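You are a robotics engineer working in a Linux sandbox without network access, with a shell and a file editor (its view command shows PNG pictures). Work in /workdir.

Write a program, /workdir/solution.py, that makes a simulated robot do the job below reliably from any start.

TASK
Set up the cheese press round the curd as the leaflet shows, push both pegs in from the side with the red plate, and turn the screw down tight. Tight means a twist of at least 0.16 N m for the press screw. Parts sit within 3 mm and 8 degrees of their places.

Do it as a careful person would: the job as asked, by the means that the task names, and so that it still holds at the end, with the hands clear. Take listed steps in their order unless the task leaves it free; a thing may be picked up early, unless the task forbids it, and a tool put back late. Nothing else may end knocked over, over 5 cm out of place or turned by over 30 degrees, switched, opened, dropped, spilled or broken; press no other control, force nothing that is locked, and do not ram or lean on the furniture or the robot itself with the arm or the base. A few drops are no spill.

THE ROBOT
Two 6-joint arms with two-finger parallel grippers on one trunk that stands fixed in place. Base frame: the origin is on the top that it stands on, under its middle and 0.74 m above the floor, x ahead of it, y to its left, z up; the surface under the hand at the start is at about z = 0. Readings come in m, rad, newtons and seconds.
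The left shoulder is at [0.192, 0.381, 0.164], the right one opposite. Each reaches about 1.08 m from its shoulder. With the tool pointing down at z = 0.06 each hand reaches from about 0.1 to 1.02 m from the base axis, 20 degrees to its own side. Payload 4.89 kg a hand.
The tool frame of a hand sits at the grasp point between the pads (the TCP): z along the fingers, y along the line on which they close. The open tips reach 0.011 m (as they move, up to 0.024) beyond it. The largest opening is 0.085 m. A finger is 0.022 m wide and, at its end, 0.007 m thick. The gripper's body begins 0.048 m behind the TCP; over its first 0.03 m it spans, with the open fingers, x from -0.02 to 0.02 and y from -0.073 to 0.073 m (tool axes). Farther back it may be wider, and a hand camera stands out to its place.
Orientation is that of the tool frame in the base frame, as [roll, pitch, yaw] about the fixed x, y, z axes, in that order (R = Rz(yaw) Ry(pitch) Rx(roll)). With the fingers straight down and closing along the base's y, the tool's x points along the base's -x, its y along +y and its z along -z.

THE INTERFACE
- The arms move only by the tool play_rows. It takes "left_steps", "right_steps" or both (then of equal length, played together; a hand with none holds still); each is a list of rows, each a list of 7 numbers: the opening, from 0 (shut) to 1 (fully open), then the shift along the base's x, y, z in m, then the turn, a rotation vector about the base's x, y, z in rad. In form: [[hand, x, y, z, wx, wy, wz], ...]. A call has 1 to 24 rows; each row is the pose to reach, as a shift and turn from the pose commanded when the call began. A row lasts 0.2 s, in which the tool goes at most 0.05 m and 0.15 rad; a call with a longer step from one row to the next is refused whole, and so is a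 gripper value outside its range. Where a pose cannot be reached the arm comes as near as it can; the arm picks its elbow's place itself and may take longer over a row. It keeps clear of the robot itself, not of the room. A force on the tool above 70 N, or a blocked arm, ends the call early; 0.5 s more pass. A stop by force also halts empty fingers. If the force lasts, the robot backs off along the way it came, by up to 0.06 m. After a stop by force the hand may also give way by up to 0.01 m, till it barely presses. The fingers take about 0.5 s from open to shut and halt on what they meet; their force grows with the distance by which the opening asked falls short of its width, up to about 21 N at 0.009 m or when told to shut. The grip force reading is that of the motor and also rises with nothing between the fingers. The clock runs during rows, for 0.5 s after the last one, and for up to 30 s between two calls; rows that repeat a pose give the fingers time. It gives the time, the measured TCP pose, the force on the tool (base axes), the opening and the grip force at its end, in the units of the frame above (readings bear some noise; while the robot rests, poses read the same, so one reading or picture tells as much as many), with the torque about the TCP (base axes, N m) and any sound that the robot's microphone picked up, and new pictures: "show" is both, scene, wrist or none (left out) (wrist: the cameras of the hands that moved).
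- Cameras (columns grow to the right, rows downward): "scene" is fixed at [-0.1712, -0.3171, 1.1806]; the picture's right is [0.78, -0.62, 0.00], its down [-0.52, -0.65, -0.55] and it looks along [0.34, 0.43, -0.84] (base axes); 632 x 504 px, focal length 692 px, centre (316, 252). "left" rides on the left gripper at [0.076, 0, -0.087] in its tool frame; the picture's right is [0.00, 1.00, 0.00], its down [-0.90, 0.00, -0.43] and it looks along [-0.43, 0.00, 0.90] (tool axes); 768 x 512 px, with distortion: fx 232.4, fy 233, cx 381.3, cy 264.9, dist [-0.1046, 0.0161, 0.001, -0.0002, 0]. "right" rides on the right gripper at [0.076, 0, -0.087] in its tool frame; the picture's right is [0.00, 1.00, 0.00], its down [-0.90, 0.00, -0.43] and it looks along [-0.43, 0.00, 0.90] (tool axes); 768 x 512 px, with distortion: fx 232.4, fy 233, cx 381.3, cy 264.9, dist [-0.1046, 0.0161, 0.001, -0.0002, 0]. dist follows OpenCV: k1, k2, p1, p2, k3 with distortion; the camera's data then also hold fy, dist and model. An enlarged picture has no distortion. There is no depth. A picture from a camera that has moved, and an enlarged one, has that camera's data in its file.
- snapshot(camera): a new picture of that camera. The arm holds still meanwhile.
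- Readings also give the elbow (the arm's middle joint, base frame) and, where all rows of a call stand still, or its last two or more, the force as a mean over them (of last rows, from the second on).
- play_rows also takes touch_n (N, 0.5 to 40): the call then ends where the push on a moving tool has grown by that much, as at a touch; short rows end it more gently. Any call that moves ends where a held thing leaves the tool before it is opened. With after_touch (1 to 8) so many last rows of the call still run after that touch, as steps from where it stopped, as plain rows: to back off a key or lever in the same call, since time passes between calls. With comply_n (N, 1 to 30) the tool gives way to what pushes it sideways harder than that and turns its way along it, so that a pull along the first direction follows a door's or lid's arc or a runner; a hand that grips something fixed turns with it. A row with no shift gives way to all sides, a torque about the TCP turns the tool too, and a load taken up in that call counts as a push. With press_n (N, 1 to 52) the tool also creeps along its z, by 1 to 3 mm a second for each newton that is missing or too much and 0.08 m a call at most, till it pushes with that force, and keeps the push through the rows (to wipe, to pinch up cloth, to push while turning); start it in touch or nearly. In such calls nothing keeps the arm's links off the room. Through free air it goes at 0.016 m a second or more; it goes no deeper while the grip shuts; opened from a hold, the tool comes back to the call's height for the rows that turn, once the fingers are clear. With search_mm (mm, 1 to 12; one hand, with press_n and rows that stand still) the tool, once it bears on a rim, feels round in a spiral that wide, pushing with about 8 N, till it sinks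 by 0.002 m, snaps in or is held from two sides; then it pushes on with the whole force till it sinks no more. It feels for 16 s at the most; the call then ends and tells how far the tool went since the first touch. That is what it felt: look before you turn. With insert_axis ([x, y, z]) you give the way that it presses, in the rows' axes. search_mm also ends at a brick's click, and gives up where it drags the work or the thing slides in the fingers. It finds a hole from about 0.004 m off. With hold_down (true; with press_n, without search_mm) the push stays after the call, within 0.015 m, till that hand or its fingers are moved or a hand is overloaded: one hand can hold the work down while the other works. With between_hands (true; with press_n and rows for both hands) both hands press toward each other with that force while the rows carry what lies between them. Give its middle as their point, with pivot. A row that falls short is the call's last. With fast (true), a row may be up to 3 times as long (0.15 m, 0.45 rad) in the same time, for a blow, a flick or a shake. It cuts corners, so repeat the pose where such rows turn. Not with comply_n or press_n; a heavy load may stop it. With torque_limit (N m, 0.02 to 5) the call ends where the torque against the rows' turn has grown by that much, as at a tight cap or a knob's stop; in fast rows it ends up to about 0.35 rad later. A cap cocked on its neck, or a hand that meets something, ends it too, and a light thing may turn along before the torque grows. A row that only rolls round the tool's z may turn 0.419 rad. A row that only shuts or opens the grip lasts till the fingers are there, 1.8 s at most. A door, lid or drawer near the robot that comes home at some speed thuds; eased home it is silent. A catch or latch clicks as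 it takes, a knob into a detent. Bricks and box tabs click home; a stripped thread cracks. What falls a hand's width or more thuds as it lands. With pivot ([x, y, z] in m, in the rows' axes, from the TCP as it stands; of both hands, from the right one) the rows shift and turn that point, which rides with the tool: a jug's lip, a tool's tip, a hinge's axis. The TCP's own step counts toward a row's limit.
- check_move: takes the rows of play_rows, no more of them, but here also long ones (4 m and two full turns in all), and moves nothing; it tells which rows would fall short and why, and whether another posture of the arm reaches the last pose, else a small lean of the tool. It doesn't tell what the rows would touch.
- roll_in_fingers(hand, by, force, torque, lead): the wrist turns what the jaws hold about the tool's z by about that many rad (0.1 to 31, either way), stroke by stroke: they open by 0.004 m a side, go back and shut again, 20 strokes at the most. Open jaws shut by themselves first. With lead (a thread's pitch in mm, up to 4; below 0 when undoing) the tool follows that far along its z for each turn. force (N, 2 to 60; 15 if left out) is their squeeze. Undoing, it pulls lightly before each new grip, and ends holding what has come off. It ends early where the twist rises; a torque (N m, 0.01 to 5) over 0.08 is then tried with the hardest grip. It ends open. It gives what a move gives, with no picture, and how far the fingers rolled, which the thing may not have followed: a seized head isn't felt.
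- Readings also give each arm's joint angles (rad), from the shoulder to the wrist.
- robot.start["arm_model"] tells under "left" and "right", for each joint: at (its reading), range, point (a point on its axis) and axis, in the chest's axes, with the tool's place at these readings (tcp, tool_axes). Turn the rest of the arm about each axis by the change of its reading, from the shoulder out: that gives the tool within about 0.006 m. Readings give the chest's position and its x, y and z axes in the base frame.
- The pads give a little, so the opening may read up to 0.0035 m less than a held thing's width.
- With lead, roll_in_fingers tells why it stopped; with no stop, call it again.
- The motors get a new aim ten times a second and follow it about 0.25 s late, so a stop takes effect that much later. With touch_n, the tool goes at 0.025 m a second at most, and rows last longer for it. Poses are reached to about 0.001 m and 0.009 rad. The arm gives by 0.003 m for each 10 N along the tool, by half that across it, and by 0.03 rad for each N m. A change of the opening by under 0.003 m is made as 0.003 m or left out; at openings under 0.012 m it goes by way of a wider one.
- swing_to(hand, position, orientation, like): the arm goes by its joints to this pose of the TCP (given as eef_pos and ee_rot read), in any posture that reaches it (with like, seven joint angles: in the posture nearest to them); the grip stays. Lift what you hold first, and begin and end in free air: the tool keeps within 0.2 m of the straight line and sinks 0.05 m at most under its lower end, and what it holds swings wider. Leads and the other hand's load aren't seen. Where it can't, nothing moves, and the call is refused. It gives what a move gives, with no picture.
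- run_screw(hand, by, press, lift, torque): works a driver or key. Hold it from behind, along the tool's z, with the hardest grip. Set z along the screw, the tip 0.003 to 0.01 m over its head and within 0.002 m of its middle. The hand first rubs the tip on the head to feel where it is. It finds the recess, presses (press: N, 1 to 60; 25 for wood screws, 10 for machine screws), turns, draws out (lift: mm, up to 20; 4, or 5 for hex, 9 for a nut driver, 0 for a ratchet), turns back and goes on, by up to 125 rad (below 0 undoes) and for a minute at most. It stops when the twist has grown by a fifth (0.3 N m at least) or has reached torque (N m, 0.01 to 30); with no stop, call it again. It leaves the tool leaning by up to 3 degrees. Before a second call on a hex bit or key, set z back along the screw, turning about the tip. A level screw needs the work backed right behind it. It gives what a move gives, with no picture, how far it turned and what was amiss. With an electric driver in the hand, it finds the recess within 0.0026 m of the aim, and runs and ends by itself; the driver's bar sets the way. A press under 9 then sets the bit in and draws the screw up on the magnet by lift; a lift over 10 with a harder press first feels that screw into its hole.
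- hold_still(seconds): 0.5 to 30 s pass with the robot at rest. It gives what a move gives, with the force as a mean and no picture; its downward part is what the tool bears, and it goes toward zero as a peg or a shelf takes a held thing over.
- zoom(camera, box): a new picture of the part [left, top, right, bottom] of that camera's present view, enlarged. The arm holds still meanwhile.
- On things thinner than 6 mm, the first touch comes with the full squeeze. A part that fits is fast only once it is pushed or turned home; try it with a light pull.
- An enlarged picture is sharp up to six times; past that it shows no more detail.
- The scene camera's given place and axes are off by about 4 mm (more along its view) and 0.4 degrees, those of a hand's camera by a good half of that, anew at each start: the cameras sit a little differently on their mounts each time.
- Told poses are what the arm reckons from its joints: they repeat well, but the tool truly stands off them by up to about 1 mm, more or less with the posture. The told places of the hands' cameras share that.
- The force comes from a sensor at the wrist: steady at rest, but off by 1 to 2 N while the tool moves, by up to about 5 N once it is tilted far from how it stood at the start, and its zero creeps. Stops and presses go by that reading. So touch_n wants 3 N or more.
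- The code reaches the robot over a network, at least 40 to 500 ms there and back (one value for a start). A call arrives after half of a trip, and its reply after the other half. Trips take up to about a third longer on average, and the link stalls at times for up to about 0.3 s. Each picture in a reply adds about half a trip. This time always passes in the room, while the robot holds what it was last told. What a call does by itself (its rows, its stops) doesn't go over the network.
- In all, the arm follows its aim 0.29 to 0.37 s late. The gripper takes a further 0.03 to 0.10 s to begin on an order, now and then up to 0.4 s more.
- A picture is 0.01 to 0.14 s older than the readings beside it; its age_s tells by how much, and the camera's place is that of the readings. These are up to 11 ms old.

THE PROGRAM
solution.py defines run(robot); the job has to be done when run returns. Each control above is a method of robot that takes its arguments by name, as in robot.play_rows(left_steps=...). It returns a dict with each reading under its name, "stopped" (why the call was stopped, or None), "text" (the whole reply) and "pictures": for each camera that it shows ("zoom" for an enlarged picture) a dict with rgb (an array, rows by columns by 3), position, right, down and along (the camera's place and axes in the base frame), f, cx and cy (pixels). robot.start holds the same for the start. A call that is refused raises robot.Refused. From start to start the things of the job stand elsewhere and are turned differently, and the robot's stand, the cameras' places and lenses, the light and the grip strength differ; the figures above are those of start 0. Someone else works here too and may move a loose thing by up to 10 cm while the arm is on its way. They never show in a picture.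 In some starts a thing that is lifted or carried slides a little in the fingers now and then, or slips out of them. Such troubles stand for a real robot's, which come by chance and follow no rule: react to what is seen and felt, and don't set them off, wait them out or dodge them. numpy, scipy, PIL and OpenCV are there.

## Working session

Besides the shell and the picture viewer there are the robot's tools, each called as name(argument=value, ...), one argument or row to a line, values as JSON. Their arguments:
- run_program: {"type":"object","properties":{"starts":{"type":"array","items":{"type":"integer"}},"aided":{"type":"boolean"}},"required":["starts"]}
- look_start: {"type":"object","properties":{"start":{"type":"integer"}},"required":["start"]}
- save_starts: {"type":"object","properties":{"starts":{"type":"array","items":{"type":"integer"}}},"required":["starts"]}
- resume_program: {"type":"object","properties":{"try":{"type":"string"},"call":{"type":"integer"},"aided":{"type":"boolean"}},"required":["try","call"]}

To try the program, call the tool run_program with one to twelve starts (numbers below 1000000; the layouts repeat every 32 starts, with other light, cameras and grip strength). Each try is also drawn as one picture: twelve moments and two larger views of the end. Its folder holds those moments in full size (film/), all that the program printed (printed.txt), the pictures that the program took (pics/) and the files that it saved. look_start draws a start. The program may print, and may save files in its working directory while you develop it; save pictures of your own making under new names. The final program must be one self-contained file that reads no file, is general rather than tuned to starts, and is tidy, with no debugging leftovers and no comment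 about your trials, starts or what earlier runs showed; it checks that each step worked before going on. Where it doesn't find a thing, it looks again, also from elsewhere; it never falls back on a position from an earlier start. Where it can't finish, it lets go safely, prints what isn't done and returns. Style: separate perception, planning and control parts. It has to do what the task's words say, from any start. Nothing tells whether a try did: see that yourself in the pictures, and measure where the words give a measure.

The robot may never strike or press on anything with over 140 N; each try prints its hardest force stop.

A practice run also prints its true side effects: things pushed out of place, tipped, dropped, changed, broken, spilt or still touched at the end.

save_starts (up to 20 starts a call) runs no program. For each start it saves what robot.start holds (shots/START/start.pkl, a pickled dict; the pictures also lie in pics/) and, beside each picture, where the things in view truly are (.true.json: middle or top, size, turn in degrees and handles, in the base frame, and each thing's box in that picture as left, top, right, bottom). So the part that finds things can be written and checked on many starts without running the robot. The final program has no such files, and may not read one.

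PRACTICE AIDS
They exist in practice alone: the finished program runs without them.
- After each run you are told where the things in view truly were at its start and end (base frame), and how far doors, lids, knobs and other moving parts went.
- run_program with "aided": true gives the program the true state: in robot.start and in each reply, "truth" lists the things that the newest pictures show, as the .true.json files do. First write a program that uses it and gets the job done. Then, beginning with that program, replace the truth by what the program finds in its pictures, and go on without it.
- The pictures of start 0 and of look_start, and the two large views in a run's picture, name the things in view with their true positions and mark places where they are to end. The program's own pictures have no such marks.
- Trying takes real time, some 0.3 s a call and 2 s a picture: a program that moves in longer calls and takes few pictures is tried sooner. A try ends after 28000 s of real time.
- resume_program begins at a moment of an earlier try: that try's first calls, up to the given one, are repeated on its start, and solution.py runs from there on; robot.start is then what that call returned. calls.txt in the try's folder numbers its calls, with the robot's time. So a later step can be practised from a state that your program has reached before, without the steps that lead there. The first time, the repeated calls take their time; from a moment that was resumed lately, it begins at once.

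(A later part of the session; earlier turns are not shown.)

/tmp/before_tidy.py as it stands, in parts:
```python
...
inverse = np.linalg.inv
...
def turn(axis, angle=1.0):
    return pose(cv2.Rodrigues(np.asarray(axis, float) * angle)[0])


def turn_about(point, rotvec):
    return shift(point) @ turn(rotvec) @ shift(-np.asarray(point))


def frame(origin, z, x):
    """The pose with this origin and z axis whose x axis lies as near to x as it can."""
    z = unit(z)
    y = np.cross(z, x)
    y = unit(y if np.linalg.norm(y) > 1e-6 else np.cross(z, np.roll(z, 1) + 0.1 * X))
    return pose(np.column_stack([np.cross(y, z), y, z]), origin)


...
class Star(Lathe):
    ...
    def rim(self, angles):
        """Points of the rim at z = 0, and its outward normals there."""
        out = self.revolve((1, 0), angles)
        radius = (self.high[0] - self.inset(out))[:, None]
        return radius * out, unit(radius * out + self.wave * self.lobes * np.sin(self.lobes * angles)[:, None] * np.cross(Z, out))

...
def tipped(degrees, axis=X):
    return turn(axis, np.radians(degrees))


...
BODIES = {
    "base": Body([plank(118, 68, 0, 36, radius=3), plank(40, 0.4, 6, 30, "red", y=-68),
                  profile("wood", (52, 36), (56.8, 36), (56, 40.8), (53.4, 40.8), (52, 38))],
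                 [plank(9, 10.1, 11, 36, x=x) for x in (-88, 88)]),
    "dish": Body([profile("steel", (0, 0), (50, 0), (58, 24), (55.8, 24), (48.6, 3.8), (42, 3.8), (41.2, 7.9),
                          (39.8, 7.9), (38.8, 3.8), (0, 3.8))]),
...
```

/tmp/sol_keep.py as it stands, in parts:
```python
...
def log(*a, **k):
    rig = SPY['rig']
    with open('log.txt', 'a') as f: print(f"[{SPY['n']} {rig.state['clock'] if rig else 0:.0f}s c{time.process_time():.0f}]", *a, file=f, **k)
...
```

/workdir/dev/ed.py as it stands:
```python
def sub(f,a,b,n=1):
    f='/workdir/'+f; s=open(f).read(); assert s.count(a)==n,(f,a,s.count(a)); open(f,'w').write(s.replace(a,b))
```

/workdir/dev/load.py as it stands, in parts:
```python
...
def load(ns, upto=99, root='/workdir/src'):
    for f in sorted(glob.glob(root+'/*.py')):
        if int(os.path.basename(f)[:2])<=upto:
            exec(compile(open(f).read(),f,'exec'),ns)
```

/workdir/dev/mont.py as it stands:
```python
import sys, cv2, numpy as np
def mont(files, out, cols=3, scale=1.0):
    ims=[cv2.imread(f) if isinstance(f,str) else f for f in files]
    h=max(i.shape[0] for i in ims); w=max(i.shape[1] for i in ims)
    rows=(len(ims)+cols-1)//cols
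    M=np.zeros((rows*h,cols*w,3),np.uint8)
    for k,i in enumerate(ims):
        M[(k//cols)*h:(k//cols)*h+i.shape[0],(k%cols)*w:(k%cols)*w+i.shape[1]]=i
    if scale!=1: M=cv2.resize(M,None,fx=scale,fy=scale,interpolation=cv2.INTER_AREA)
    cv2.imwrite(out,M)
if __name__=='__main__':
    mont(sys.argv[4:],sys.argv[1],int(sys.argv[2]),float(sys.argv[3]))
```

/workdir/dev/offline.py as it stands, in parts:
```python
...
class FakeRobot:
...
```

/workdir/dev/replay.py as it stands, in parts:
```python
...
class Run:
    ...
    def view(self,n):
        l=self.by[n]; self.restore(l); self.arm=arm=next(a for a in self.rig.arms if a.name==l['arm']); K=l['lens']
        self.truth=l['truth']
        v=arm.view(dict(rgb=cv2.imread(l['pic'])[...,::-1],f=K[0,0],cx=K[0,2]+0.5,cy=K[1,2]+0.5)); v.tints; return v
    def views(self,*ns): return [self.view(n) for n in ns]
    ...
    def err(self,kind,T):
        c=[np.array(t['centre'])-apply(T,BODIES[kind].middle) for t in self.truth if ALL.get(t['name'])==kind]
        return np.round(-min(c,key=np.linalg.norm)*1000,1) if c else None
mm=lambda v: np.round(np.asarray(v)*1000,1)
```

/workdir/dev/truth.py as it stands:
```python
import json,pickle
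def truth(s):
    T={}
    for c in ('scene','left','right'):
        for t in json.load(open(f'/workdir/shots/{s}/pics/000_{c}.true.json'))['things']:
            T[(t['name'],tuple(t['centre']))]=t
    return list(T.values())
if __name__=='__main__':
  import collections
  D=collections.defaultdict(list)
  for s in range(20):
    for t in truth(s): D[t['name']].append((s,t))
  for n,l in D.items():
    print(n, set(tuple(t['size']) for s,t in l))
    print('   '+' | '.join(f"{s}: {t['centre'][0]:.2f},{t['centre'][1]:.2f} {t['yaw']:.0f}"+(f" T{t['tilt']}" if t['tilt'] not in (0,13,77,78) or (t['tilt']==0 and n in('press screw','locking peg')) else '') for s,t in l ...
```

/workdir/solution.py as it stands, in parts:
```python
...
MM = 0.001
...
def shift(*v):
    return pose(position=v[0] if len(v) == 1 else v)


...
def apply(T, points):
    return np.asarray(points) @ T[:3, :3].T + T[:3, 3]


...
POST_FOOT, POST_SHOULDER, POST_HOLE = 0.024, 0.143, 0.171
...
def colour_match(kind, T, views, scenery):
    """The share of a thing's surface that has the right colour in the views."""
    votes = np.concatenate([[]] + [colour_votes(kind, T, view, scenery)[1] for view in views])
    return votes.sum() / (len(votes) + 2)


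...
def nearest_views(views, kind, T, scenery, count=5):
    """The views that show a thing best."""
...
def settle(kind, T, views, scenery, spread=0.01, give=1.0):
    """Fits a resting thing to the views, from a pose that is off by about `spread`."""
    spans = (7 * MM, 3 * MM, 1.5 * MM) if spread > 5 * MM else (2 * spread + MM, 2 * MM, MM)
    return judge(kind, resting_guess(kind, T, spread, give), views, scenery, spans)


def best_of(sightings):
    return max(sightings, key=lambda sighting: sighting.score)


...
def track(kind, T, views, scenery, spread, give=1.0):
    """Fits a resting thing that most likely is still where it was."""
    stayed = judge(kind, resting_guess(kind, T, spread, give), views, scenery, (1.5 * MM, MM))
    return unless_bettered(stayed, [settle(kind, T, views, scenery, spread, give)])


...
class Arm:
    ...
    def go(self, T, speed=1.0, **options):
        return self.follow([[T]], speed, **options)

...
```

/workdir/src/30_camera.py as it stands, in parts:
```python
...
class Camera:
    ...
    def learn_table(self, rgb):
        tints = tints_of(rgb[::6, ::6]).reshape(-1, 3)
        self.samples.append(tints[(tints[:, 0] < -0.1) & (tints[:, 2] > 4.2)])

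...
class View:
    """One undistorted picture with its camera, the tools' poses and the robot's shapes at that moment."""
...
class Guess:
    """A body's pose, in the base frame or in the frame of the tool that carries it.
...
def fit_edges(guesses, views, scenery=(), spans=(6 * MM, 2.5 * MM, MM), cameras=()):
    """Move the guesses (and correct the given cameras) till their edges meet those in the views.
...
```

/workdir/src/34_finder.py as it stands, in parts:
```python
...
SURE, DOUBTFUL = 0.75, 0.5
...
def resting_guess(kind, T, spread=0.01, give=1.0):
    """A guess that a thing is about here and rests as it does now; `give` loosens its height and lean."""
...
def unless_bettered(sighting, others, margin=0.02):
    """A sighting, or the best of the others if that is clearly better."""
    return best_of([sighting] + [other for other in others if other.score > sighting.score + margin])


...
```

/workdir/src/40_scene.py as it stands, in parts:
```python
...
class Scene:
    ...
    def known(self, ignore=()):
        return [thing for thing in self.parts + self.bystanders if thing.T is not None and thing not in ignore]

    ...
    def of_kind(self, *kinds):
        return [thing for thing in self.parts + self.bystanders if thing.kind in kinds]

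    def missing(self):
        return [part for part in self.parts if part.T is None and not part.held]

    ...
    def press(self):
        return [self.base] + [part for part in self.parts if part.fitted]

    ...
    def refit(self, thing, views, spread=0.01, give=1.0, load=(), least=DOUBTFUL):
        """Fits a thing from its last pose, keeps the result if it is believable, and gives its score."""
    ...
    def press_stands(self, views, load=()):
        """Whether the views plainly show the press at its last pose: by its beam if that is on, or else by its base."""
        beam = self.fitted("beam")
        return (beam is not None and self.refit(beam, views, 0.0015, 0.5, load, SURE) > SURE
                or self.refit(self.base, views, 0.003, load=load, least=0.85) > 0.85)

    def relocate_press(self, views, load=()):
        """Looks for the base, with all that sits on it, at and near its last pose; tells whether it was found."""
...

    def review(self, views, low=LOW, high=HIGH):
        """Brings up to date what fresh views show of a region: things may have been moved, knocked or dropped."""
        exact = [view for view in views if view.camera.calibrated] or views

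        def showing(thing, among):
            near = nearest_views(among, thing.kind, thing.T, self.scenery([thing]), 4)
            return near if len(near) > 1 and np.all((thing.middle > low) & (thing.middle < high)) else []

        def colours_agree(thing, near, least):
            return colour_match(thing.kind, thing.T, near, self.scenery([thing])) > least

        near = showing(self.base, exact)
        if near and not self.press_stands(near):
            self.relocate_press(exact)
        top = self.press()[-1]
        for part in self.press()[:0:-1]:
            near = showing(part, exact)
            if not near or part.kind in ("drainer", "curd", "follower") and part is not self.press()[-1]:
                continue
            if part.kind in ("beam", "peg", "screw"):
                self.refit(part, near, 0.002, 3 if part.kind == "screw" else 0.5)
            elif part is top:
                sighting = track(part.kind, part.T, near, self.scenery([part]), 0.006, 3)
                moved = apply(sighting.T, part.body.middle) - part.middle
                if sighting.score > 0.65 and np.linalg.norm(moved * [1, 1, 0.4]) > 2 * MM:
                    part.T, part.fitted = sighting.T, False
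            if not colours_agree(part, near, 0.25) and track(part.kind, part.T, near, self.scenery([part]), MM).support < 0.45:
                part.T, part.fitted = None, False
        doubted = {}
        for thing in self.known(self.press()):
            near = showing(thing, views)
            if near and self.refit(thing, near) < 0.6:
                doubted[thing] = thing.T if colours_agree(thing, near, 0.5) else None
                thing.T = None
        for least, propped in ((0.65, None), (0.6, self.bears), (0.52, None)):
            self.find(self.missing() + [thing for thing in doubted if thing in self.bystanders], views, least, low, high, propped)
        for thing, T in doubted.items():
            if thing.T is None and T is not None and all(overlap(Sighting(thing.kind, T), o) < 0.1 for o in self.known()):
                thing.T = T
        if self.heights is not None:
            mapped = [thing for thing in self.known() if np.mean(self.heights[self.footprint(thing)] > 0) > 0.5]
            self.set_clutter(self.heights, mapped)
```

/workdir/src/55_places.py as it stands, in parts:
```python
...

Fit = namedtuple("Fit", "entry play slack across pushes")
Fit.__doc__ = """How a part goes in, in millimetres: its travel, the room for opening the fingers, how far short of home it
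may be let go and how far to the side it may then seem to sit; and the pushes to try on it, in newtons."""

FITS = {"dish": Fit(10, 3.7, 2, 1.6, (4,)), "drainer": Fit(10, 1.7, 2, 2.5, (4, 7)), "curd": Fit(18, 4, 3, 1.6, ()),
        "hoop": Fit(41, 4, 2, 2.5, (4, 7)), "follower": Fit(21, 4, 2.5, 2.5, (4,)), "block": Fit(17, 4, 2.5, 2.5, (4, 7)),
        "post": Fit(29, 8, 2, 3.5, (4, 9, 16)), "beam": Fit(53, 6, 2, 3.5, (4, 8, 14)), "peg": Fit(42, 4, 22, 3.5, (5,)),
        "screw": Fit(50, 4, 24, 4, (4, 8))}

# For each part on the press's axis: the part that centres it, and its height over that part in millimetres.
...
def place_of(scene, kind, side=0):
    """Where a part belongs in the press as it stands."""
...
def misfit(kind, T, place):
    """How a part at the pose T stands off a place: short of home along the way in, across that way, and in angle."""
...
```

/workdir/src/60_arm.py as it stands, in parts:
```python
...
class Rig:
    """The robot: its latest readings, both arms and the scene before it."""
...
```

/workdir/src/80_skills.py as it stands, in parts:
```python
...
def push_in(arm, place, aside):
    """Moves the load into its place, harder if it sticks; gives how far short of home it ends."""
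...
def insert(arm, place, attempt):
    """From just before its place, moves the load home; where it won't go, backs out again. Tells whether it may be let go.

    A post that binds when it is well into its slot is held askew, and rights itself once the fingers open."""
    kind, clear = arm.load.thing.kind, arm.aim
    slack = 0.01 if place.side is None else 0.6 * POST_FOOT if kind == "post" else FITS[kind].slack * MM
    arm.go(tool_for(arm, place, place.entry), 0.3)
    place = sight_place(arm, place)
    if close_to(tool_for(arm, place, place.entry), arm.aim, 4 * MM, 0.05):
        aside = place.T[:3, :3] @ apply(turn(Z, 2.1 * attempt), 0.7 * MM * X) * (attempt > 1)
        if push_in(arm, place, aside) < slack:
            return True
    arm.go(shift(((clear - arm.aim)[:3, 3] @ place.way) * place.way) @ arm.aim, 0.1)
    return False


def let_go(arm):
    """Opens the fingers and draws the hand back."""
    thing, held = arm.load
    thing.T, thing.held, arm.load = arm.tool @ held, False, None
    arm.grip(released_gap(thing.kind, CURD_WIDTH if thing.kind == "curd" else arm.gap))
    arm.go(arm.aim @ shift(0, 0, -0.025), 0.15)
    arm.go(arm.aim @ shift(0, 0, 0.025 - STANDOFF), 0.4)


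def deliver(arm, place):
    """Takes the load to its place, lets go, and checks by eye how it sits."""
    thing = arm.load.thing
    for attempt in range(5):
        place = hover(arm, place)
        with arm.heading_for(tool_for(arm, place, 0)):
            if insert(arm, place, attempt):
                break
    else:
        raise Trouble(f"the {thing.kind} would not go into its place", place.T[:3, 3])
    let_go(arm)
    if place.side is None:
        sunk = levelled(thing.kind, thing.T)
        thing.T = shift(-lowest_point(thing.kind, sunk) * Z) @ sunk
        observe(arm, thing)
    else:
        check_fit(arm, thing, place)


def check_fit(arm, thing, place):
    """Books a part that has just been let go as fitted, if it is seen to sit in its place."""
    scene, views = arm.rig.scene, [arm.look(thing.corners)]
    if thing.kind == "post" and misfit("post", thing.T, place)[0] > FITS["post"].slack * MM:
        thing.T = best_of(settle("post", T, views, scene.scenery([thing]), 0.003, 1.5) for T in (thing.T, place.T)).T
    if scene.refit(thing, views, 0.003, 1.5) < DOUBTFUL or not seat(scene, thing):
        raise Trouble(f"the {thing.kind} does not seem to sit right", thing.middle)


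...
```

```bash
cd /workdir && cp -r src /tmp/src_v1 && cat > /tmp/e.py <<'EOF'
exec(open('/workdir/dev/ed.py').read())
sub('src/55_places.py', '''Fit = namedtuple("Fit", "entry play slack across pushes")
Fit.__doc__ = """How a part goes in, in millimetres: its travel, the room for opening the fingers, how far short of home it
may be let go and how far to the side it may then seem to sit; and the pushes to try on it, in newtons."""

FITS = {"dish": Fit(10, 3.7, 2, 1.6, (4,)), "drainer": Fit(10, 1.7, 2, 2.5, (4, 7)), "curd": Fit(18, 4, 3, 1.6, ()),
        "hoop": Fit(41, 4, 2, 2.5, (4, 7)), "follower": Fit(21, 4, 2.5, 2.5, (4,)), "block": Fit(17, 4, 2.5, 2.5, (4, 7)),
        "post": Fit(29, 8, 2, 3.5, (4, 9, 16)), "beam": Fit(53, 6, 2, 3.5, (4, 8, 14)), "peg": Fit(42, 4, 22, 3.5, (5,)),
        "screw": Fit(50, 4, 24, 4, (4, 8))}
''', '''Fit = namedtuple("Fit", "entry play inside slack across pushes")
Fit.__doc__ = """How a part goes in, in millimetres: its travel, the room for opening the fingers, how far short of home it is
well inside its seat, and how far short and to the side it may seem to sit in the end; then the pushes to try, in newtons."""

FITS = {"dish": Fit(10, 3.7, 2, 2, 1.6, (4,)), "drainer": Fit(10, 1.7, 2, 2, 2.5, (4, 7)),
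        "curd": Fit(18, 4, 3, 3, 1.6, ()), "hoop": Fit(41, 4, 9.5, 2, 2.5, (4, 7)),
        "follower": Fit(21, 4, 10.5, 2.5, 2.5, (4,)), "block": Fit(17, 4, 6.5, 2.5, 2.5, (4, 7)),
        "post": Fit(29, 8, 14.4, 2, 3.5, (4, 9, 16)), "beam": Fit(53, 6, 25, 2, 3.5, (4, 8, 14)),
        "peg": Fit(42, 4, 22, 22, 3.5, (5,)), "screw": Fit(50, 4, 24, 24, 4, (4, 8))}
''')
sub('src/80_skills.py', '''    A post that binds when it is well into its slot is held askew, and rights itself once the fingers open."""
    kind, clear = arm.load.thing.kind, arm.aim
    slack = 0.01 if place.side is None else 0.6 * POST_FOOT if kind == "post" else FITS[kind].slack * MM
''', '''    A part that binds well inside its seat would drag that along if pulled out, but settles once the fingers open."""
    kind, clear = arm.load.thing.kind, arm.aim
    inside = 0.01 if place.side is None else FITS[kind].inside * MM
''')
sub('src/80_skills.py', '''        if push_in(arm, place, aside) < slack:''', '''        if push_in(arm, place, aside) < inside:''')
sub('src/80_skills.py', '''def let_go(arm):''', '''def centre_mould(arm):
    """Slides the hoop, which is in its seat and still held, onto the base's axis; drainer and curd go along."""
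    scene, before = arm.rig.scene, (arm.tool @ arm.load.T)[:3, 3]
    aside = (scene.base.T[:3, 3] - before) * [1, 1, 0]
    if np.linalg.norm(aside) > 0.7 * MM:
        arm.go(shift(aside + 0.8 * MM * Z) @ arm.aim, 0.03, touch_n=4)
        for part in scene.of_kind("drainer", "curd"):
            part.T = shift(((arm.tool @ arm.load.T)[:3, 3] - before) * [1, 1, 0]) @ part.T


def let_go(arm):''')
sub('src/80_skills.py', '''place.T[:3, 3])
    let_go(arm)
''', '''place.T[:3, 3])
    if thing.kind == "hoop" and place.side is not None:
        centre_mould(arm)
    let_go(arm)
''')
sub('src/80_skills.py', '''    if thing.kind == "post" and misfit("post", thing.T, place)[0] > FITS["post"].slack * MM:
        thing.T = best_of(settle("post", T, views, scene.scenery([thing]), 0.003, 1.5) for T in (thing.T, place.T)).T
''', '''    if misfit(thing.kind, thing.T, place)[0] > FITS[thing.kind].slack * MM:
        thing.T = best_of(settle(thing.kind, T, views, scene.scenery([thing]), 0.003, 1.5) for T in (thing.T, place.T)).T
''')
sub('src/40_scene.py', '''    def review(self, views, low=LOW, high=HIGH):
        """Brings up to date what fresh views show of a region: things may have been moved, knocked or dropped."""
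        exact = [view for view in views if view.camera.calibrated] or views

        def showing(thing, among):
            near = nearest_views(among, thing.kind, thing.T, self.scenery([thing]), 4)
            return near if len(near) > 1 and np.all((thing.middle > low) & (thing.middle < high)) else []

        def colours_agree(thing, near, least):
            return colour_match(thing.kind, thing.T, near, self.scenery([thing])) > least

        near = showing(self.base, exact)
        if near and not self.press_stands(near):
            self.relocate_press(exact)
        top = self.press()[-1]
        for part in self.press()[:0:-1]:
            near = showing(part, exact)
            if not near or part.kind in ("drainer", "curd", "follower") and part is not self.press()[-1]:
                continue
            if part.kind in ("beam", "peg", "screw"):
                self.refit(part, near, 0.002, 3 if part.kind == "screw" else 0.5)
            elif part is top:
                sighting = track(part.kind, part.T, near, self.scenery([part]), 0.006, 3)
                moved = apply(sighting.T, part.body.middle) - part.middle
                if sighting.score > 0.65 and np.linalg.norm(moved * [1, 1, 0.4]) > 2 * MM:
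                    part.T, part.fitted = sighting.T, False
            if not colours_agree(part, near, 0.25) and track(part.kind, part.T, near, self.scenery([part]), MM).support < 0.45:
                part.T, part.fitted = None, False
        doubted = {}
        for thing in self.known(self.press()):
            near = showing(thing, views)
            if near and self.refit(thing, near) < 0.6:
                doubted[thing] = thing.T if colours_agree(thing, near, 0.5) else None
''', '''    def showing(self, thing, views, low, high):
        """The views that show a thing best, if there are several and it lies within a region."""
        near = nearest_views(views, thing.kind, thing.T, self.scenery([thing]), 4)
        return near if len(near) > 1 and np.all((thing.middle > low) & (thing.middle < high)) else []

    def colour_seen(self, thing, views):
        return colour_match(thing.kind, thing.T, views, self.scenery([thing]))

    def review_press(self, views, low, high):
        """Follows the base if it has moved, and books those of its parts that have left their places as loose or missing."""
        near = self.showing(self.base, views, low, high)
        if near and not self.press_stands(near):
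            self.relocate_press(views)
        top = self.press()[-1]
        exposed = self.of_kind("drainer", "curd") if top.kind == "curd" else [top]
        for part in self.press()[:0:-1]:
            near, scenery = self.showing(part, views, low, high), self.scenery([part])
            if not near or part.kind in ("drainer", "curd", "follower") and part not in exposed + self.press()[-1:]:
                continue
            if part.kind in ("beam", "peg", "screw"):
                self.refit(part, near, 0.002, 3 if part.kind == "screw" else 0.5)
            elif part in exposed:
                sighting = track(part.kind, part.T, near, scenery, 0.006, 3)
                moved = apply(sighting.T, part.body.middle) - part.middle
                if sighting.score > 0.65 and np.linalg.norm(moved * [1, 1, 0.4]) > 2 * MM:
                    part.T, part.fitted = sighting.T, False
            if self.colour_seen(part, near) < 0.25 and track(part.kind, part.T, near, scenery, MM).support < 0.45:
                part.T, part.fitted = None, False
        top.fitted = all(part.fitted for part in exposed)

    def review(self, views, low=LOW, high=HIGH):
        """Brings up to date what fresh views show of a region: things may have been moved, knocked or dropped."""
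        self.review_press([view for view in views if view.camera.calibrated] or views, low, high)
        doubted = {}
        for thing in self.known(self.press()):
            near = self.showing(thing, views, low, high)
            if near and self.refit(thing, near) < 0.6:
                doubted[thing] = thing.T if self.colour_seen(thing, near) > 0.5 else None
''')
EOF
python /tmp/e.py && python dev/build.py && python /tmp/lint.py; cat dev/replay.py dev/offline.py; grep -n -A22 "^def colour_match\|^def judge" src/*.py | cut -d- -f3- | cut -c1-140; cp /tmp/final_v1.py solution.py
```

```text
3124 lines
unused arg limbs eye
unused arg limbs spacing
unused arg depth within
max len 130 0 64
# load a spied run: R=Run('024_start7'); R.at(n) -> (rig, view) for the look made at call n
exec(open('/workdir/dev/offline.py').read())
import glob, json
class Run:
    def __init__(self,name):
        self.dir='/workdir/runs/'+name; self.looks=[]
        with open(self.dir+'/looks.pkl','rb') as f:
            while True:
                try: self.looks.append(pickle.load(f))
                except EOFError: break
        pics=sorted(glob.glob(self.dir+'/pics/*_zoom.png'),key=lambda p:int(os.path.basename(p).split('_')[0]))[2*(int(name[:3])<29):]
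        for l,p in zip(self.looks,pics): l['pic']=p
        self.by={l['n']:l for l in self.looks}
        s=int(name.split('start')[1].split('_')[0]); self.rig=Rig(FakeRobot(s if s<20 else 0)); self.cks=sorted(glob.glob(self.dir+'/ck*.pkl'))
    def restore(self,ck):
        rig=self.rig; S=rig.scene; things=S.parts+S.bystanders; S.left_edge=ck['edge']; rig.state.update(ck['state'])
        for t,v in zip(things,ck['things']): t.T,t.held,t.fitted,t.side=v
        for a,c in zip(rig.arms,ck['arms']):
            a.camera.correction=c['corr']; a.camera.calibrated=c.get('cal',True); a.aim=c['aim']; a.opening=c['opening']; a.camera.samples=[np.tile(c['table'],(5,1))]
            a.load=c['load'] and Load(things[c['load'][0]],c['load'][1])
        if ck.get('heights') is not None: S.set_clutter(ck["heights"], [])
        return rig
    def ck(self,n): return self.restore(pickle.load(open(f'{self.dir}/ck{n:04d}.pkl','rb')))
    def view(self,n):
        l=self.by[n]; self.restore(l); self.arm=arm=next(a for a in self.rig.arms if a.name==l['arm']); K=l['lens']
        self.truth=l['truth']
        v=arm.view(dict(rgb=cv2.imread(l['pic'])[...,::-1],f=K[0,0],cx=K[0,2]+0.5,cy=K[1,2]+0.5)); v.tints; return v
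    def views(self,*ns): return [self.view(n) for n in ns]
    def between(self,a,b): return [n for n in self.by if a<=n<=b]
    def err(self,kind,T):
        c=[np.array(t['centre'])-apply(T,BODIES[kind].middle) for t in self.truth if ALL.get(t['name'])==kind]
        return np.round(-min(c,key=np.linalg.norm)*1000,1) if c else None
mm=lambda v: np.round(np.asarray(v)*1000,1)
import sys,pickle,collections,time,types,os; sys.path.insert(0,'/workdir/dev')
from load import load; load(globals())
exec(open('/workdir/dev/devkit.py').read())
from mont import mont
from truth import truth as truth_of
class FakeRobot:
    class Refused(Exception): pass
    def __init__(self,s): self.start=pickle.load(open(f'/workdir/shots/{s}/start.pkl','rb'))
    def zoom(self,camera,box): return dict(pictures=dict(zoom=dict(rgb=self.start['pictures'][camera]['rgb'],f=194.6,cx=381.15,cy=265.4)))
def rig_of(s):
    rig=Rig(FakeRobot(s)); S=rig.scene
    if os.path.exists(f'/workdir/viz/found{s}.pkl'):
        for kind,T,sc in pickle.load(open(f'/workdir/viz/found{s}.pkl','rb'))[0]:
            next(t for t in S.parts+S.bystanders if t.kind==kind and t.T is None).T=T
    fill_from_truth(S,truth_of(s)); return rig
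src/30_camera.py:240:def colour_match(kind, T, views, scenery):
    """The share of a thing's surface that has the right colour in the views."""
    votes = np.concatenate([[]] + [colour_votes(kind, T, view, scenery)[1] for view in views])
    return votes.sum() / (len(votes) + 2)

src/34_finder.py:151:def judge(kind, guess, views, scenery, spans):
    """Fits a guess to the views; the score tells how well the thing's edges and colours then agree."""
    if not views:
        return Sighting(kind, guess.T)
    fit_edges([guess], views, scenery, spans)
    return Sighting(kind, guess.T, guess.support * colour_match(kind, guess.T, views, scenery) ** 0.5, guess.support)


def settle(kind, T, views, scenery, spread=0.01, give=1.0):
    """Fits a resting thing to the views, from a pose that is off by about `spread`."""
    spans = (7 * MM, 3 * MM, 1.5 * MM) if spread > 5 * MM else (2 * spread + MM, 2 * MM, MM)
    return judge(kind, resting_guess(kind, T, spread, give), views, scenery, spans)


def best_of(sightings):
    return max(sightings, key=lambda sighting: sighting.score)


def unless_bettered(sighting, others, margin=0.02):
    """A sighting, or the best of the others if that is clearly better."""
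    return best_of([sighting] + [other for other in others if other.score > sighting.score + margin])
```

```bash
cd /workdir && cat > /tmp/t8.py <<'EOF'
exec(open('/workdir/dev/offline.py').read())
import json
d='/workdir/runs/048_start22'
for ns in ((264,266,271,274),(364,366,371,374),(457,459,463,466),(558,560,564,567)):
    rig=Rig(FakeRobot(0)); cam=rig.arms[0].camera; S=rig.scene; views=[]
    for n in ns:
        p=f'{d}/pics/{n}_zoom.png'; j=json.load(open(p[:-4]+'.json')); told=frame(j['position'],np.array(j['along']),np.array(j['right']))
        rgb=cv2.imread(p)[...,::-1]; cam.learn_table(rgb)
        views.append(View(dict(rgb=rgb,**j),cam,told,{},[]))
    g=resting_guess('base',shift(.377,.023,0)@tipped(-3,Z))
    fit_edges([g],views,[],(6*MM,3*MM,1.5*MM,MM),[cam]); cam.calibrated=True
    S.base.T=g.T
    for k in ('dish','drainer','curd'):
        t=S.of_kind(k)[0]; t.T=place_of(S,k).T; t.fitted=True
    print(ns,'base',round(g.support,2))
    for k in ('drainer','curd'):
        t=S.of_kind(k)[0]; near=S.showing(t,views,S.LOW,S.HIGH)
        for sp,gv in ((0.006,3),(0.006,10),(0.01,20)):
            s=track(k,t.T,near,S.scenery([t]),sp,gv); print('  ',k,len(near),sp,gv,round(s.score,2),round(s.support,2),np.round((apply(s.T,t.body.middle)-t.middle)*1000,1),round(np.degrees(np.arccos(s.T[2,2])),1),round(S.colour_seen(t,near),2))
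    S.review_press(views,S.LOW,S.HIGH); print('  ->',[(t.kind,t.fitted,t.T is not None) for t in S.parts[1:4]])
EOF
python /tmp/t8.py; cat dev/load.py
```

```text
(264, 266, 271, 274) base 0.64
   drainer 4 0.006 3 0.2 0.52 [0.5 0.3 1. ] 0.4 0.14
   drainer 4 0.006 10 0.2 0.53 [0.6 0.2 1.3] 1.1 0.14
   drainer 4 0.01 20 0.21 0.53 [0.6 0.2 1.4] 1.3 0.14
   curd 4 0.006 3 0.76 0.86 [ 1.6 -0.6  2.5] 2.5 0.76
   curd 4 0.006 10 0.79 0.89 [ 1.7 -0.7  2.6] 4.7 0.76
   curd 4 0.01 20 0.79 0.88 [ 1.7 -0.7  2.6] 4.8 0.76
  -> [('dish', True, True), ('drainer', True, True), ('curd', True, True)]
(364, 366, 371, 374) base 0.63
   drainer 4 0.006 3 0.24 0.53 [ 2.3 -1.7  0.9] 0.9 0.16
   drainer 4 0.006 10 0.23 0.55 [ 1.   0.2 -2.1] 3.5 0.16
   drainer 4 0.01 20 0.23 0.55 [ 0.9  0.2 -2. ] 3.8 0.16
   curd 4 0.006 3 0.78 0.88 [1.2 1.4 2.4] 2.2 0.75
   curd 4 0.006 10 0.79 0.89 [1.2 1.3 2.4] 3.9 0.75
   curd 4 0.01 20 0.79 0.89 [1.2 1.3 2.4] 4.2 0.75
  -> [('dish', True, True), ('drainer', True, True), ('curd', False, True)]
(457, 459, 463, 466) base 0.62
   drainer 4 0.006 3 0.36 0.65 [ 4.  -2.8  1.6] 0.9 0.17
   drainer 4 0.006 10 0.33 0.63 [ 2.7 -1.   2.5] 4.7 0.17
   drainer 4 0.01 20 0.32 0.62 [ 2.5 -0.9  2.8] 5.2 0.17
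   curd 4 0.006 3 0.75 0.86 [0.7 1.2 2.2] 1.7 0.76
   curd 4 0.006 10 0.77 0.87 [0.8 1.2 2.2] 3.5 0.76
   curd 4 0.01 20 0.77 0.87 [0.8 1.1 2.2] 3.8 0.76
  -> [('dish', True, True), ('drainer', True, True), ('curd', True, True)]
(558, 560, 564, 567) base 0.62
   drainer 4 0.006 3 0.47 0.78 [ 1.7 -0.  -0.2] 0.4 0.28
   drainer 4 0.006 10 0.46 0.77 [ 1.6  0.1 -0.1] 1.2 0.28
   drainer 4 0.01 20 0.46 0.77 [ 1.5  0.2 -0.1] 1.5 0.28
   curd 4 0.006 3 0.77 0.87 [ 0.5  1.1 -0.2] 0.4 0.77
   curd 4 0.006 10 0.77 0.87 [ 0.5  1.1 -0.2] 0.7 0.77
   curd 4 0.01 20 0.77 0.87 [ 0.5  1.1 -0.2] 0.8 0.77
  -> [('dish', True, True), ('drainer', True, True), ('curd', True, True)]
import glob,sys,os
def load(ns, upto=99, root='/workdir/src'):
    for f in sorted(glob.glob(root+'/*.py')):
        if int(os.path.basename(f)[:2])<=upto:
            exec(compile(open(f).read(),f,'exec'),ns)
```

```bash
cd /workdir && cat > /tmp/t8.py <<'EOF'
exec(open('/workdir/dev/offline.py').read())
import json
d='/workdir/runs/048_start22'
def setup(ns):
    rig=Rig(FakeRobot(0)); cam=rig.arms[0].camera; S=rig.scene; views=[]
    for n in ns:
        p=f'{d}/pics/{n}_zoom.png'; j=json.load(open(p[:-4]+'.json')); told=frame(j['position'],np.array(j['along']),np.array(j['right']))
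        rgb=cv2.imread(p)[...,::-1]; cam.learn_table(rgb)
        views.append(View(dict(rgb=rgb,**j),cam,told,{},[]))
    B=shift(.377,.023,0)@tipped(-3,Z)
    g=Guess(BODIES['base'],B,[.004,.004,.003,1e-5,1e-5,.02]); h=Guess(BODIES['dish'],B@shift(0,0,.036),[.004,.004,.003,1e-5,1e-5,1e-4])
    fit_edges([g,h],views,[(BODIES['curd'],B@shift(0,0,.045))],(6*MM,3*MM,1.5*MM,MM),[cam]); cam.calibrated=True
    S.base.T=g.T
    for k in ('dish','drainer','curd'):
        t=S.of_kind(k)[0]; t.T=place_of(S,k).T if k!='dish' else h.T; t.fitted=True
    print(ns,'base',round(g.support,2),round(h.support,2),np.round(g.T[:3,3]*1000,1),np.round(h.T[:3,3]*1000,1))
    return S,views
if __name__=='__main__':
  for ns in ((264,266,271,274),(364,366,371,374),(457,459,463,466),(558,560,564,567)):
    S,views=setup(ns)
    t=S.of_kind('drainer')[0]; near=S.showing(t,views,S.LOW,S.HIGH); t0=time.time()
    sides=[apply(turn(Z,k*np.pi/3),X) for k in range(6)]
    starts=[t.T]+[shift(far*side+2*MM*Z)@turn_about(t.middle,0.055*np.cross(side,Z))@t.T for side in sides for far in (0.005,0.011)]
    out=[settle('drainer',T,near,S.scenery([t]),0.004,5) for T in starts]
    for s in [out[0]]+sorted(out[1:],key=lambda s:-s.support)[:3]:
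        print('  ',round(s.score,2),round(s.support,2),np.round((apply(s.T,t.body.middle)-t.middle)*1000,1),round(np.degrees(np.arccos(s.T[2,2])),1))
    print(round(time.time()-t0,1))
EOF
python /tmp/t8.py; grep -n -B1 -A32 "^def colour_votes" src/30_camera.py | cut -d- -f2- | cut -c1-140; grep -n -A40 "^def tints_of\|def tints" src/30_camera.py | cut -c1-150 | head -70
```

```text
(264, 266, 271, 274) base 0.88 0.74 [3.756e+02 2.210e+01 1.000e-01] [376.4  22.2  34.8]
   0.27 0.57 [ 3.9 -4.3  2.4] 4.6
   0.49 0.82 [ 5.8 -6.8  4.5] 3.8
   0.5 0.82 [ 5.9 -6.8  4.4] 4.3
   0.5 0.82 [ 5.9 -6.9  4.4] 4.6
2.5
(364, 366, 371, 374) base 0.88 0.76 [3.756e+02 2.200e+01 2.000e-01] [376.4  22.2  35.1]
   0.51 0.83 [ 5.3 -4.6  4.2] 3.3
   0.5 0.83 [ 5.4 -4.5  4.1] 3.8
   0.5 0.83 [ 5.4 -4.5  4.1] 3.8
   0.5 0.83 [ 5.4 -4.6  4.1] 3.9
2.6
(457, 459, 463, 466) base 0.87 0.78 [375.4  22.5   0.4] [376.1  22.6  35.3]
   0.49 0.83 [ 4.5 -3.3  3.8] 3.1
   0.49 0.83 [ 4.6 -3.4  3.8] 3.6
   0.49 0.83 [ 4.6 -3.4  3.8] 3.7
   0.49 0.82 [ 4.6 -3.3  3.8] 3.6
2.4
(558, 560, 564, 567) base 0.88 0.75 [3.755e+02 2.240e+01 1.000e-01] [376.2  22.7  35.3]
   0.46 0.78 [ 1.3 -0.1  0.8] 0.6
   0.46 0.78 [ 1.4 -0.3  0.8] 0.7
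   0.46 0.78 [ 1.2 -0.3  0.8] 0.3
   0.45 0.77 [ 1.5 -0.2  0.8] 1.0
2.6

225:def colour_votes(kind, T, view, scenery):
    """For the points of a thing's surface that a view should show: their colours, and how well the view agrees."""
    points, normals, colours = skin_of(kind)
    points, normals = apply(T, points), normals @ T[:3, :3].T
    pixels = view.project(points)
    shown = view.shows(pixels) & (np.sum(normals * unit(view.eye - points), 1) > 0.25) & colours.astype(bool)
    shown[shown] = ~hidden(points[shown] + MM * normals[shown], view.eye, [(BODIES[kind], T)] + scenery + view.screens)
    columns, rows = np.round(pixels[shown]).astype(int).T
    tints, colours = view.tints[rows, columns], colours[shown]
    votes = np.zeros(len(colours))
    for colour in set(colours):
        votes[colours == colour] = likeness(tints[colours == colour], colour)
    return colours, votes


def colour_match(kind, T, views, scenery):
    """The share of a thing's surface that has the right colour in the views."""
    votes = np.concatenate([[]] + [colour_votes(kind, T, view, scenery)[1] for view in views])
    return votes.sum() / (len(votes) + 2)
16:def tints_of(rgb):
17-    r, g, b = np.moveaxis(np.log(np.asarray(rgb, np.float32) + 10), -1, 0)
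18-    return np.stack([r - b, g - (r + b) / 2, (r + g + b) / 3], -1)
19-
20-
21-def likeness(tints, colour):
22-    """How well tints go with a colour, from 0 to 1."""
23-    (low, high), soft = np.float32(COLOURS[colour]).T, np.float32(COLOUR_SOFTNESS)
24-    a, b, c = np.moveaxis(np.clip(np.minimum(tints - low, high - tints) / soft + 0.5, 0, 1), -1, 0)
25-    return a * b * c
26-
27-
28-class Camera:
29-    """A hand's camera: its lens, how it truly sits on its mount, and the tint in which it shows the table."""
30-
31-    def __init__(self, picture):
32-        self.size = np.array(picture["rgb"].shape[1::-1])
33-        self.lens = np.array([[picture["f"], 0, picture["cx"]], [0, picture.get("fy", picture["f"]), picture["cy"]], [0, 0, 1]])
34-        self.distortion = np.array(picture.get("dist", np.zeros(5)), float)
35-        self.correction, self.calibrated = np.eye(4), False
36-        self.doubt = np.array([2.5 * MM] * 3 + [0.004] * 3)
37-        self.samples = []
38-        self.learn_table(picture["rgb"])
39-
40-    def box_round(self, points):
41-        """The part of the plain picture to enlarge: round points in the mount's frame, or all that the fingers leave."""
42-        low, high = self.size * [0.125, 0], self.size * [0.875, 0.75]
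43-        if points is not None:
44-            points = np.maximum(apply(inverse(self.correction), points), [-np.inf, -np.inf, 0.01])
45-            pixels = cv2.projectPoints(points, np.zeros(3), np.zeros(3), self.lens, self.distortion)[0][:, 0]
46-            low, high = np.clip([pixels.min(0), pixels.max(0)], 0, self.size)
47-        half = self.size * np.clip(((high - low) / self.size).max(), 1 / 6, 1) / 2
48-        middle = np.clip((low + high) / 2, half, self.size - half)
49-        return [int(round(v)) for v in (*(middle - half), *(middle + half))]
50-
51-    def learn_table(self, rgb):
52-        tints = tints_of(rgb[::6, ::6]).reshape(-1, 3)
53-        self.samples.append(tints[(tints[:, 0] < -0.1) & (tints[:, 2] > 4.2)])
54-
55-    def table_tint(self, tints):
56-        """The table's tint in one picture, whose exposure is its own."""
--
81:    def tints(self):
82-        tints = tints_of(cv2.GaussianBlur(self.rgb, (0, 0), 0.8))
83-        return tints - self.camera.table_tint(tints)
84-
85-    @cached_property
86-    def unscreened(self):
87-        """A mask of the pixels that show no part of the robot."""
88-        columns, rows = np.meshgrid(*[np.arange(3.5, n, 8) for n in self.size])
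89-        rays = unit(np.stack([columns, rows, 1 + 0 * rows], -1).reshape(-1, 3) @ (self.pose[:3, :3] @ np.linalg.inv(self.lens)).T)
90-        far = np.minimum(self.eye[2] / np.maximum(-rays[:, 2], 1e-3), 0.85)[:, None]
91-        robot = hidden(self.eye + far * rays, self.eye, self.screens) | hidden(self.eye + 0.16 * rays, self.eye, self.screens)
92-        robot = cv2.dilate(robot.reshape(rows.shape).astype(np.float32), np.ones((3, 3)))
93-        return 1 - cv2.resize(robot, tuple(self.size), interpolation=cv2.INTER_LINEAR).round()
94-
95-    def project(self, points):
96-        """Pixel positions of points; far outside the picture for those behind the camera."""
97-        p = apply(inverse(self.pose), points) @ self.lens.T
98-        return np.where(p[..., 2:] > 0.01, p[..., :2] / np.maximum(p[..., 2:], 0.01), -1e4)
99-
100-    def shows(self, pixels, border=2):
101-        return np.all((pixels >= border) & (pixels <= self.size - 1 - border), -1)
102-
103-    def colours_at(self, pixels, blur):
104-        """Colours at rows of pixel positions, in the picture smoothed by `blur` pixels."""
105-        low = np.maximum(pixels.min((0, 1)) - 3 * blur - 2, 0).astype(int)
106-        high = (pixels.max((0, 1)) + 3 * blur + 3).astype(int)
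107-        part = cv2.GaussianBlur(self.rgb[low[1]:high[1], low[0]:high[0]].astype(np.float32), (0, 0), blur)
108-        return cv2.remap(part, (pixels - low).astype(np.float32), None, cv2.INTER_LINEAR, borderMode=cv2.BORDER_REPLICATE)
```

```bash
cd /workdir && grep -n "SURE, DOUBTFUL\|^SURE\|^DOUBTFUL" src/*.py && cat > /tmp/e.py <<'EOF'
exec(open('/workdir/dev/ed.py').read())
sub('src/40_scene.py', '''    def review_press(self, views, low, high):''', '''    def check_seated(self, part, views):
        """Books a fitted part as loose if the views plainly show it off its last pose, as when it rides on its seat's rim."""
        scenery = self.scenery([part])
        starts = [shift(apply(turn(Z, k * np.pi / 3), [0.008, 0, 2 * MM])) @ part.T for k in range(6)]
        best = unless_bettered(track(part.kind, part.T, views, scenery, 0.006, 3),
                               [settle(part.kind, T, views, scenery, 0.004, 5) for T in starts], 0.05)
        moved = apply(best.T, part.body.middle) - part.middle
        if best.support > 0.72 and best.score > DOUBTFUL and np.linalg.norm(moved * [1, 1, 0.4]) > 2 * MM:
            part.T, part.fitted = best.T, False

    def review_press(self, views, low, high):''')
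sub('src/40_scene.py', '''                sighting = track(part.kind, part.T, near, scenery, 0.006, 3)
                moved = apply(sighting.T, part.body.middle) - part.middle
                if sighting.score > 0.65 and np.linalg.norm(moved * [1, 1, 0.4]) > 2 * MM:
                    part.T, part.fitted = sighting.T, False
''', '''                self.check_seated(part, near)
''')
EOF
python /tmp/e.py; cat > /tmp/t9.py <<'EOF'
import sys; sys.argv=['x']
src=open('/tmp/t8.py').read().split("if __name__")[0]; exec(src)
for ns in ((264,266,271,274),(364,366,371,374),(457,459,463,466),(558,560,564,567)):
    S,views=setup(ns); S.review_press(views,S.LOW,S.HIGH); print('  ->',[(t.kind,t.fitted,t.T is not None) for t in S.parts[1:4]])
EOF
python /tmp/t9.py
cat > /tmp/t10.py <<'EOF'
exec(open('/workdir/dev/replay.py').read())
import re
for name in sorted(os.path.basename(d) for b in sys.argv[1:] for d in glob.glob(f'/workdir/runs/{b}_*')):
    if not os.path.exists(f'/workdir/runs/{name}/looks.pkl'): continue
    R=Run(name); marks=[(int(l[1:].split()[0]),l) for l in open(R.dir+'/log.txt') if l.startswith('[')]
    for i,(n,l) in enumerate(marks):
        if '-- look_again' not in l: continue
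        end=next((m for m,x in marks[i+1:] if m>n),None)
        ns=[k for k in R.by if n<k<=(end or 0)][:4]
        if len(ns)<2: continue
        try: views=R.views(*ns)
        except Exception as e: continue
        S=R.rig.scene
        if S.base.T is None: continue
        top=S.press()[-1]
        if top.kind in ('base','beam','peg','screw'): continue
        views=[v for v in views if v.camera.calibrated]
        near=S.showing(S.base,views,S.LOW,S.HIGH)
        if not near: continue
        before={p:p.T for p in S.press()[1:]}; b0=S.base.T
        S.review_press(views,S.LOW,S.HIGH)
        print(name,n,'top',top.kind,len(near),*[f"| {p.kind} -> {'missing' if p.T is None else (mm(p.middle-apply(S.base.T@inverse(b0)@T,p.body.middle)),R.err(p.kind,p.T))}" for p,T in before.items() if not p.fitted],flush=True)
EOF
timeout 560 python /tmp/t10.py 036 038 040 > /tmp/o1.txt 2>&1 & timeout 560 python /tmp/t10.py 039 041 > /tmp/o2.txt 2>&1; wait; cat /tmp/o1.txt /tmp/o2.txt | awk '/\|/{print} !/\|/{n[$4]++} END{for(k in n) print "unchanged",k,n[k]}'
```

```text
src/34_finder.py:8:SURE, DOUBTFUL = 0.75, 0.5
(264, 266, 271, 274) base 0.88 0.74 [3.756e+02 2.210e+01 1.000e-01] [376.4  22.2  34.8]
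  -> [('dish', True, True), ('drainer', False, True), ('curd', False, True)]
(364, 366, 371, 374) base 0.88 0.76 [3.756e+02 2.200e+01 2.000e-01] [376.4  22.2  35.1]
  -> [('dish', True, True), ('drainer', False, True), ('curd', False, True)]
(457, 459, 463, 466) base 0.87 0.78 [375.4  22.5   0.4] [376.1  22.6  35.3]
  -> [('dish', True, True), ('drainer', True, True), ('curd', True, True)]
(558, 560, 564, 567) base 0.88 0.75 [3.755e+02 2.240e+01 1.000e-01] [376.2  22.7  35.3]
  -> [('dish', True, True), ('drainer', True, True), ('curd', True, True)]
041_start114 161 top drainer 3 | drainer -> (array([0.6, 2.9, 1.2]), array([ 0.2,  2.5, -0.2]))
unchanged dish 3
unchanged block 3
unchanged curd 12
unchanged drainer 11
unchanged follower 3
unchanged hoop 1
unchanged post 12
```

```bash
cd /workdir && cat > /tmp/t11.py <<'EOF'
exec(open('/workdir/dev/replay.py').read())
import re
for name in sorted(os.path.basename(d) for b in sys.argv[1:] for d in glob.glob(f'/workdir/runs/{b}_*')):
    if not os.path.exists(f'/workdir/runs/{name}/looks.pkl'): continue
    R=Run(name); marks=[(int(l[1:].split()[0]),l) for l in open(R.dir+'/log.txt') if l.startswith('[')]
    for i,(n,l) in enumerate(marks):
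        if '-- look_again' not in l: continue
        end=next((m for m,x in marks[i+1:] if m>n),None)
        ns=[k for k in R.by if n<k<=(end or 0)][:4]
        if len(ns)<2 or not R.by[ns[0]]['things'][2][2] or R.by[ns[0]]['things'][4][2]: continue
        views=R.views(*ns); S=R.rig.scene; part=S.parts[2]
        views=[v for v in views if v.camera.calibrated]
        near=S.showing(S.base,views,S.LOW,S.HIGH)
        if not near: continue
        S.press_stands(near) or S.relocate_press(views)
        near=S.showing(part,views,S.LOW,S.HIGH)
        if not near: continue
        sc=S.scenery([part]); starts=[shift(apply(turn(Z,k*np.pi/3),[0.008,0,2*MM]))@part.T for k in range(6)]
        a=track('drainer',part.T,near,sc,0.006,3); b=max((settle('drainer',T,near,sc,0.004,5) for T in starts),key=lambda s:s.support); c=settle('drainer',part.T,near,sc,0.0005,0.5)
        f=lambda s:f"{s.score:.2f} {s.support:.2f} {mm(apply(s.T,part.body.middle)-part.middle)}"
        print(name[:3],name[9:],n,S.press()[-1].kind[:4],len(near),'fix',f(c),'| track',f(a),'| multi',f(b),flush=True)
EOF
timeout 560 python /tmp/t11.py 036 038 040 > /tmp/o1.txt 2>&1 & timeout 560 python /tmp/t11.py 039 041 > /tmp/o2.txt 2>&1; wait; cat /tmp/o1.txt /tmp/o2.txt
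```

```text
040 104 169 drai 2 fix 0.72 0.84 [ 0.3 -0.7  0.3] | track 0.72 0.85 [ 0.2 -1.1 -0.1] | multi 0.72 0.86 [ 0.2 -1.2 -0.2]
040 96 165 drai 4 fix 0.51 0.65 [-0.2 -0.8 -0.8] | track 0.53 0.66 [-0.4 -1.  -2.3] | multi 0.54 0.68 [ 1.   0.7 -2. ]
040 99 160 curd 4 fix 0.19 0.69 [-0.4 -0.3  0.1] | track 0.20 0.69 [-0.5 -0.5  0.2] | multi 0.19 0.69 [-0.8 -0.5 -0.1]
039 75 160 curd 4 fix 0.18 0.76 [-0.1 -0.  -0.3] | track 0.18 0.75 [-0.1  0.1 -0.7] | multi 0.18 0.76 [-0.   0.  -0.7]
041 102 114 drai 4 fix 0.70 0.85 [-0.3  0.4  0.4] | track 0.70 0.85 [-0.2  0.5  0.6] | multi 0.71 0.85 [-0.2  0.5  0.6]
041 105 194 drai 4 fix 0.27 0.59 [ 0.2  1.8 -0.3] | track 0.27 0.60 [ 0.1  1.9 -0.5] | multi 0.29 0.61 [-0.2  1.6  3.6]
041 106 156 curd 4 fix 0.47 0.81 [-0.1  0.3 -0.8] | track 0.47 0.81 [-0.   0.2 -1.5] | multi 0.47 0.82 [-0.1  0.2 -1.4]
041 109 138 drai 4 fix 0.71 0.86 [0.2 0.2 0.3] | track 0.71 0.87 [0.3 0.3 0.5] | multi 0.71 0.86 [0.3 0.3 0.5]
041 111 168 drai 4 fix 0.70 0.86 [-0.4 -0.5  0.1] | track 0.70 0.86 [-0.4 -0.5  0.1] | multi 0.70 0.86 [-0.4 -0.5  0.1]
041 111 254 curd 4 fix 0.45 0.86 [-0.4  0.  -0. ] | track 0.46 0.86 [-0.5  0.1 -0.3] | multi 0.47 0.88 [-0.5  0.1 -0.4]
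041 111 384 curd 4 fix 0.33 0.86 [-0.3  0.   0.3] | track 0.33 0.87 [-0.3  0.   0.6] | multi 0.33 0.87 [-0.3  0.   0.6]
041 111 513 curd 4 fix 0.31 0.87 [-0.3  0.   0.1] | track 0.31 0.87 [-0.4  0.1  0.2] | multi 0.31 0.87 [-0.4  0.1  0.1]
041 111 587 curd 4 fix 0.32 0.87 [-0.4 -0.  -0. ] | track 0.32 0.87 [-0.4  0.  -0.1] | multi 0.32 0.87 [-0.3  0.  -0.1]
041 111 659 curd 4 fix 0.33 0.88 [-0.3  0.1  0.1] | track 0.34 0.88 [-0.3  0.1  0.3] | multi 0.34 0.88 [-0.3  0.1  0.3]
041 111 788 curd 4 fix 0.31 0.87 [-0.3  0.1  0.3] | track 0.32 0.87 [-0.4  0.1  0.5] | multi 0.32 0.87 [-0.5  0.2  0.5]
041 111 917 curd 4 fix 0.39 0.91 [-0.4  0.   0.4] | track 0.40 0.91 [-0.3 -0.1  0.8] | multi 0.41 0.92 [-0.4 -0.2  1. ]
041 111 930 curd 4 fix 0.39 0.92 [-0.4 -0.1  0.4] | track 0.40 0.93 [-0.4 -0.2  0.8] | multi 0.41 0.93 [-0.4 -0.2  0.9]
041 111 944 curd 4 fix 0.41 0.91 [-0.4 -0.   0.3] | track 0.42 0.92 [-0.4 -0.1  0.6] | multi 0.42 0.92 [-0.4 -0.2  0.7]
041 114 161 drai 3 fix 0.67 0.82 [ 0.5  0.8 -0.2] | track 0.66 0.85 [0.6 2.9 1.2] | multi 0.66 0.85 [0.6 2.2 0.7]
041 98 133 drai 4 fix 0.69 0.82 [-0.   0.2 -0.3] | track 0.70 0.83 [-0.   0.1 -0.5] | multi 0.70 0.83 [-0.   0.1 -0.4]
041 98 182 drai 4 fix 0.75 0.87 [-0.1  0.4 -0.1] | track 0.75 0.88 [-0.1  0.4 -0.1] | multi 0.76 0.88 [-0.1  0.4 -0.2]
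041 98 195 drai 4 fix 0.77 0.90 [-0.3  0.3  0.1] | track 0.77 0.90 [-0.3  0.3 -0. ] | multi 0.77 0.90 [-0.3  0.3 -0. ]
041 98 207 drai 4 fix 0.77 0.90 [-0.2  0.5  0.1] | track 0.77 0.89 [-0.2  0.5  0.1] | multi 0.77 0.89 [-0.2  0.5  0.1]
```

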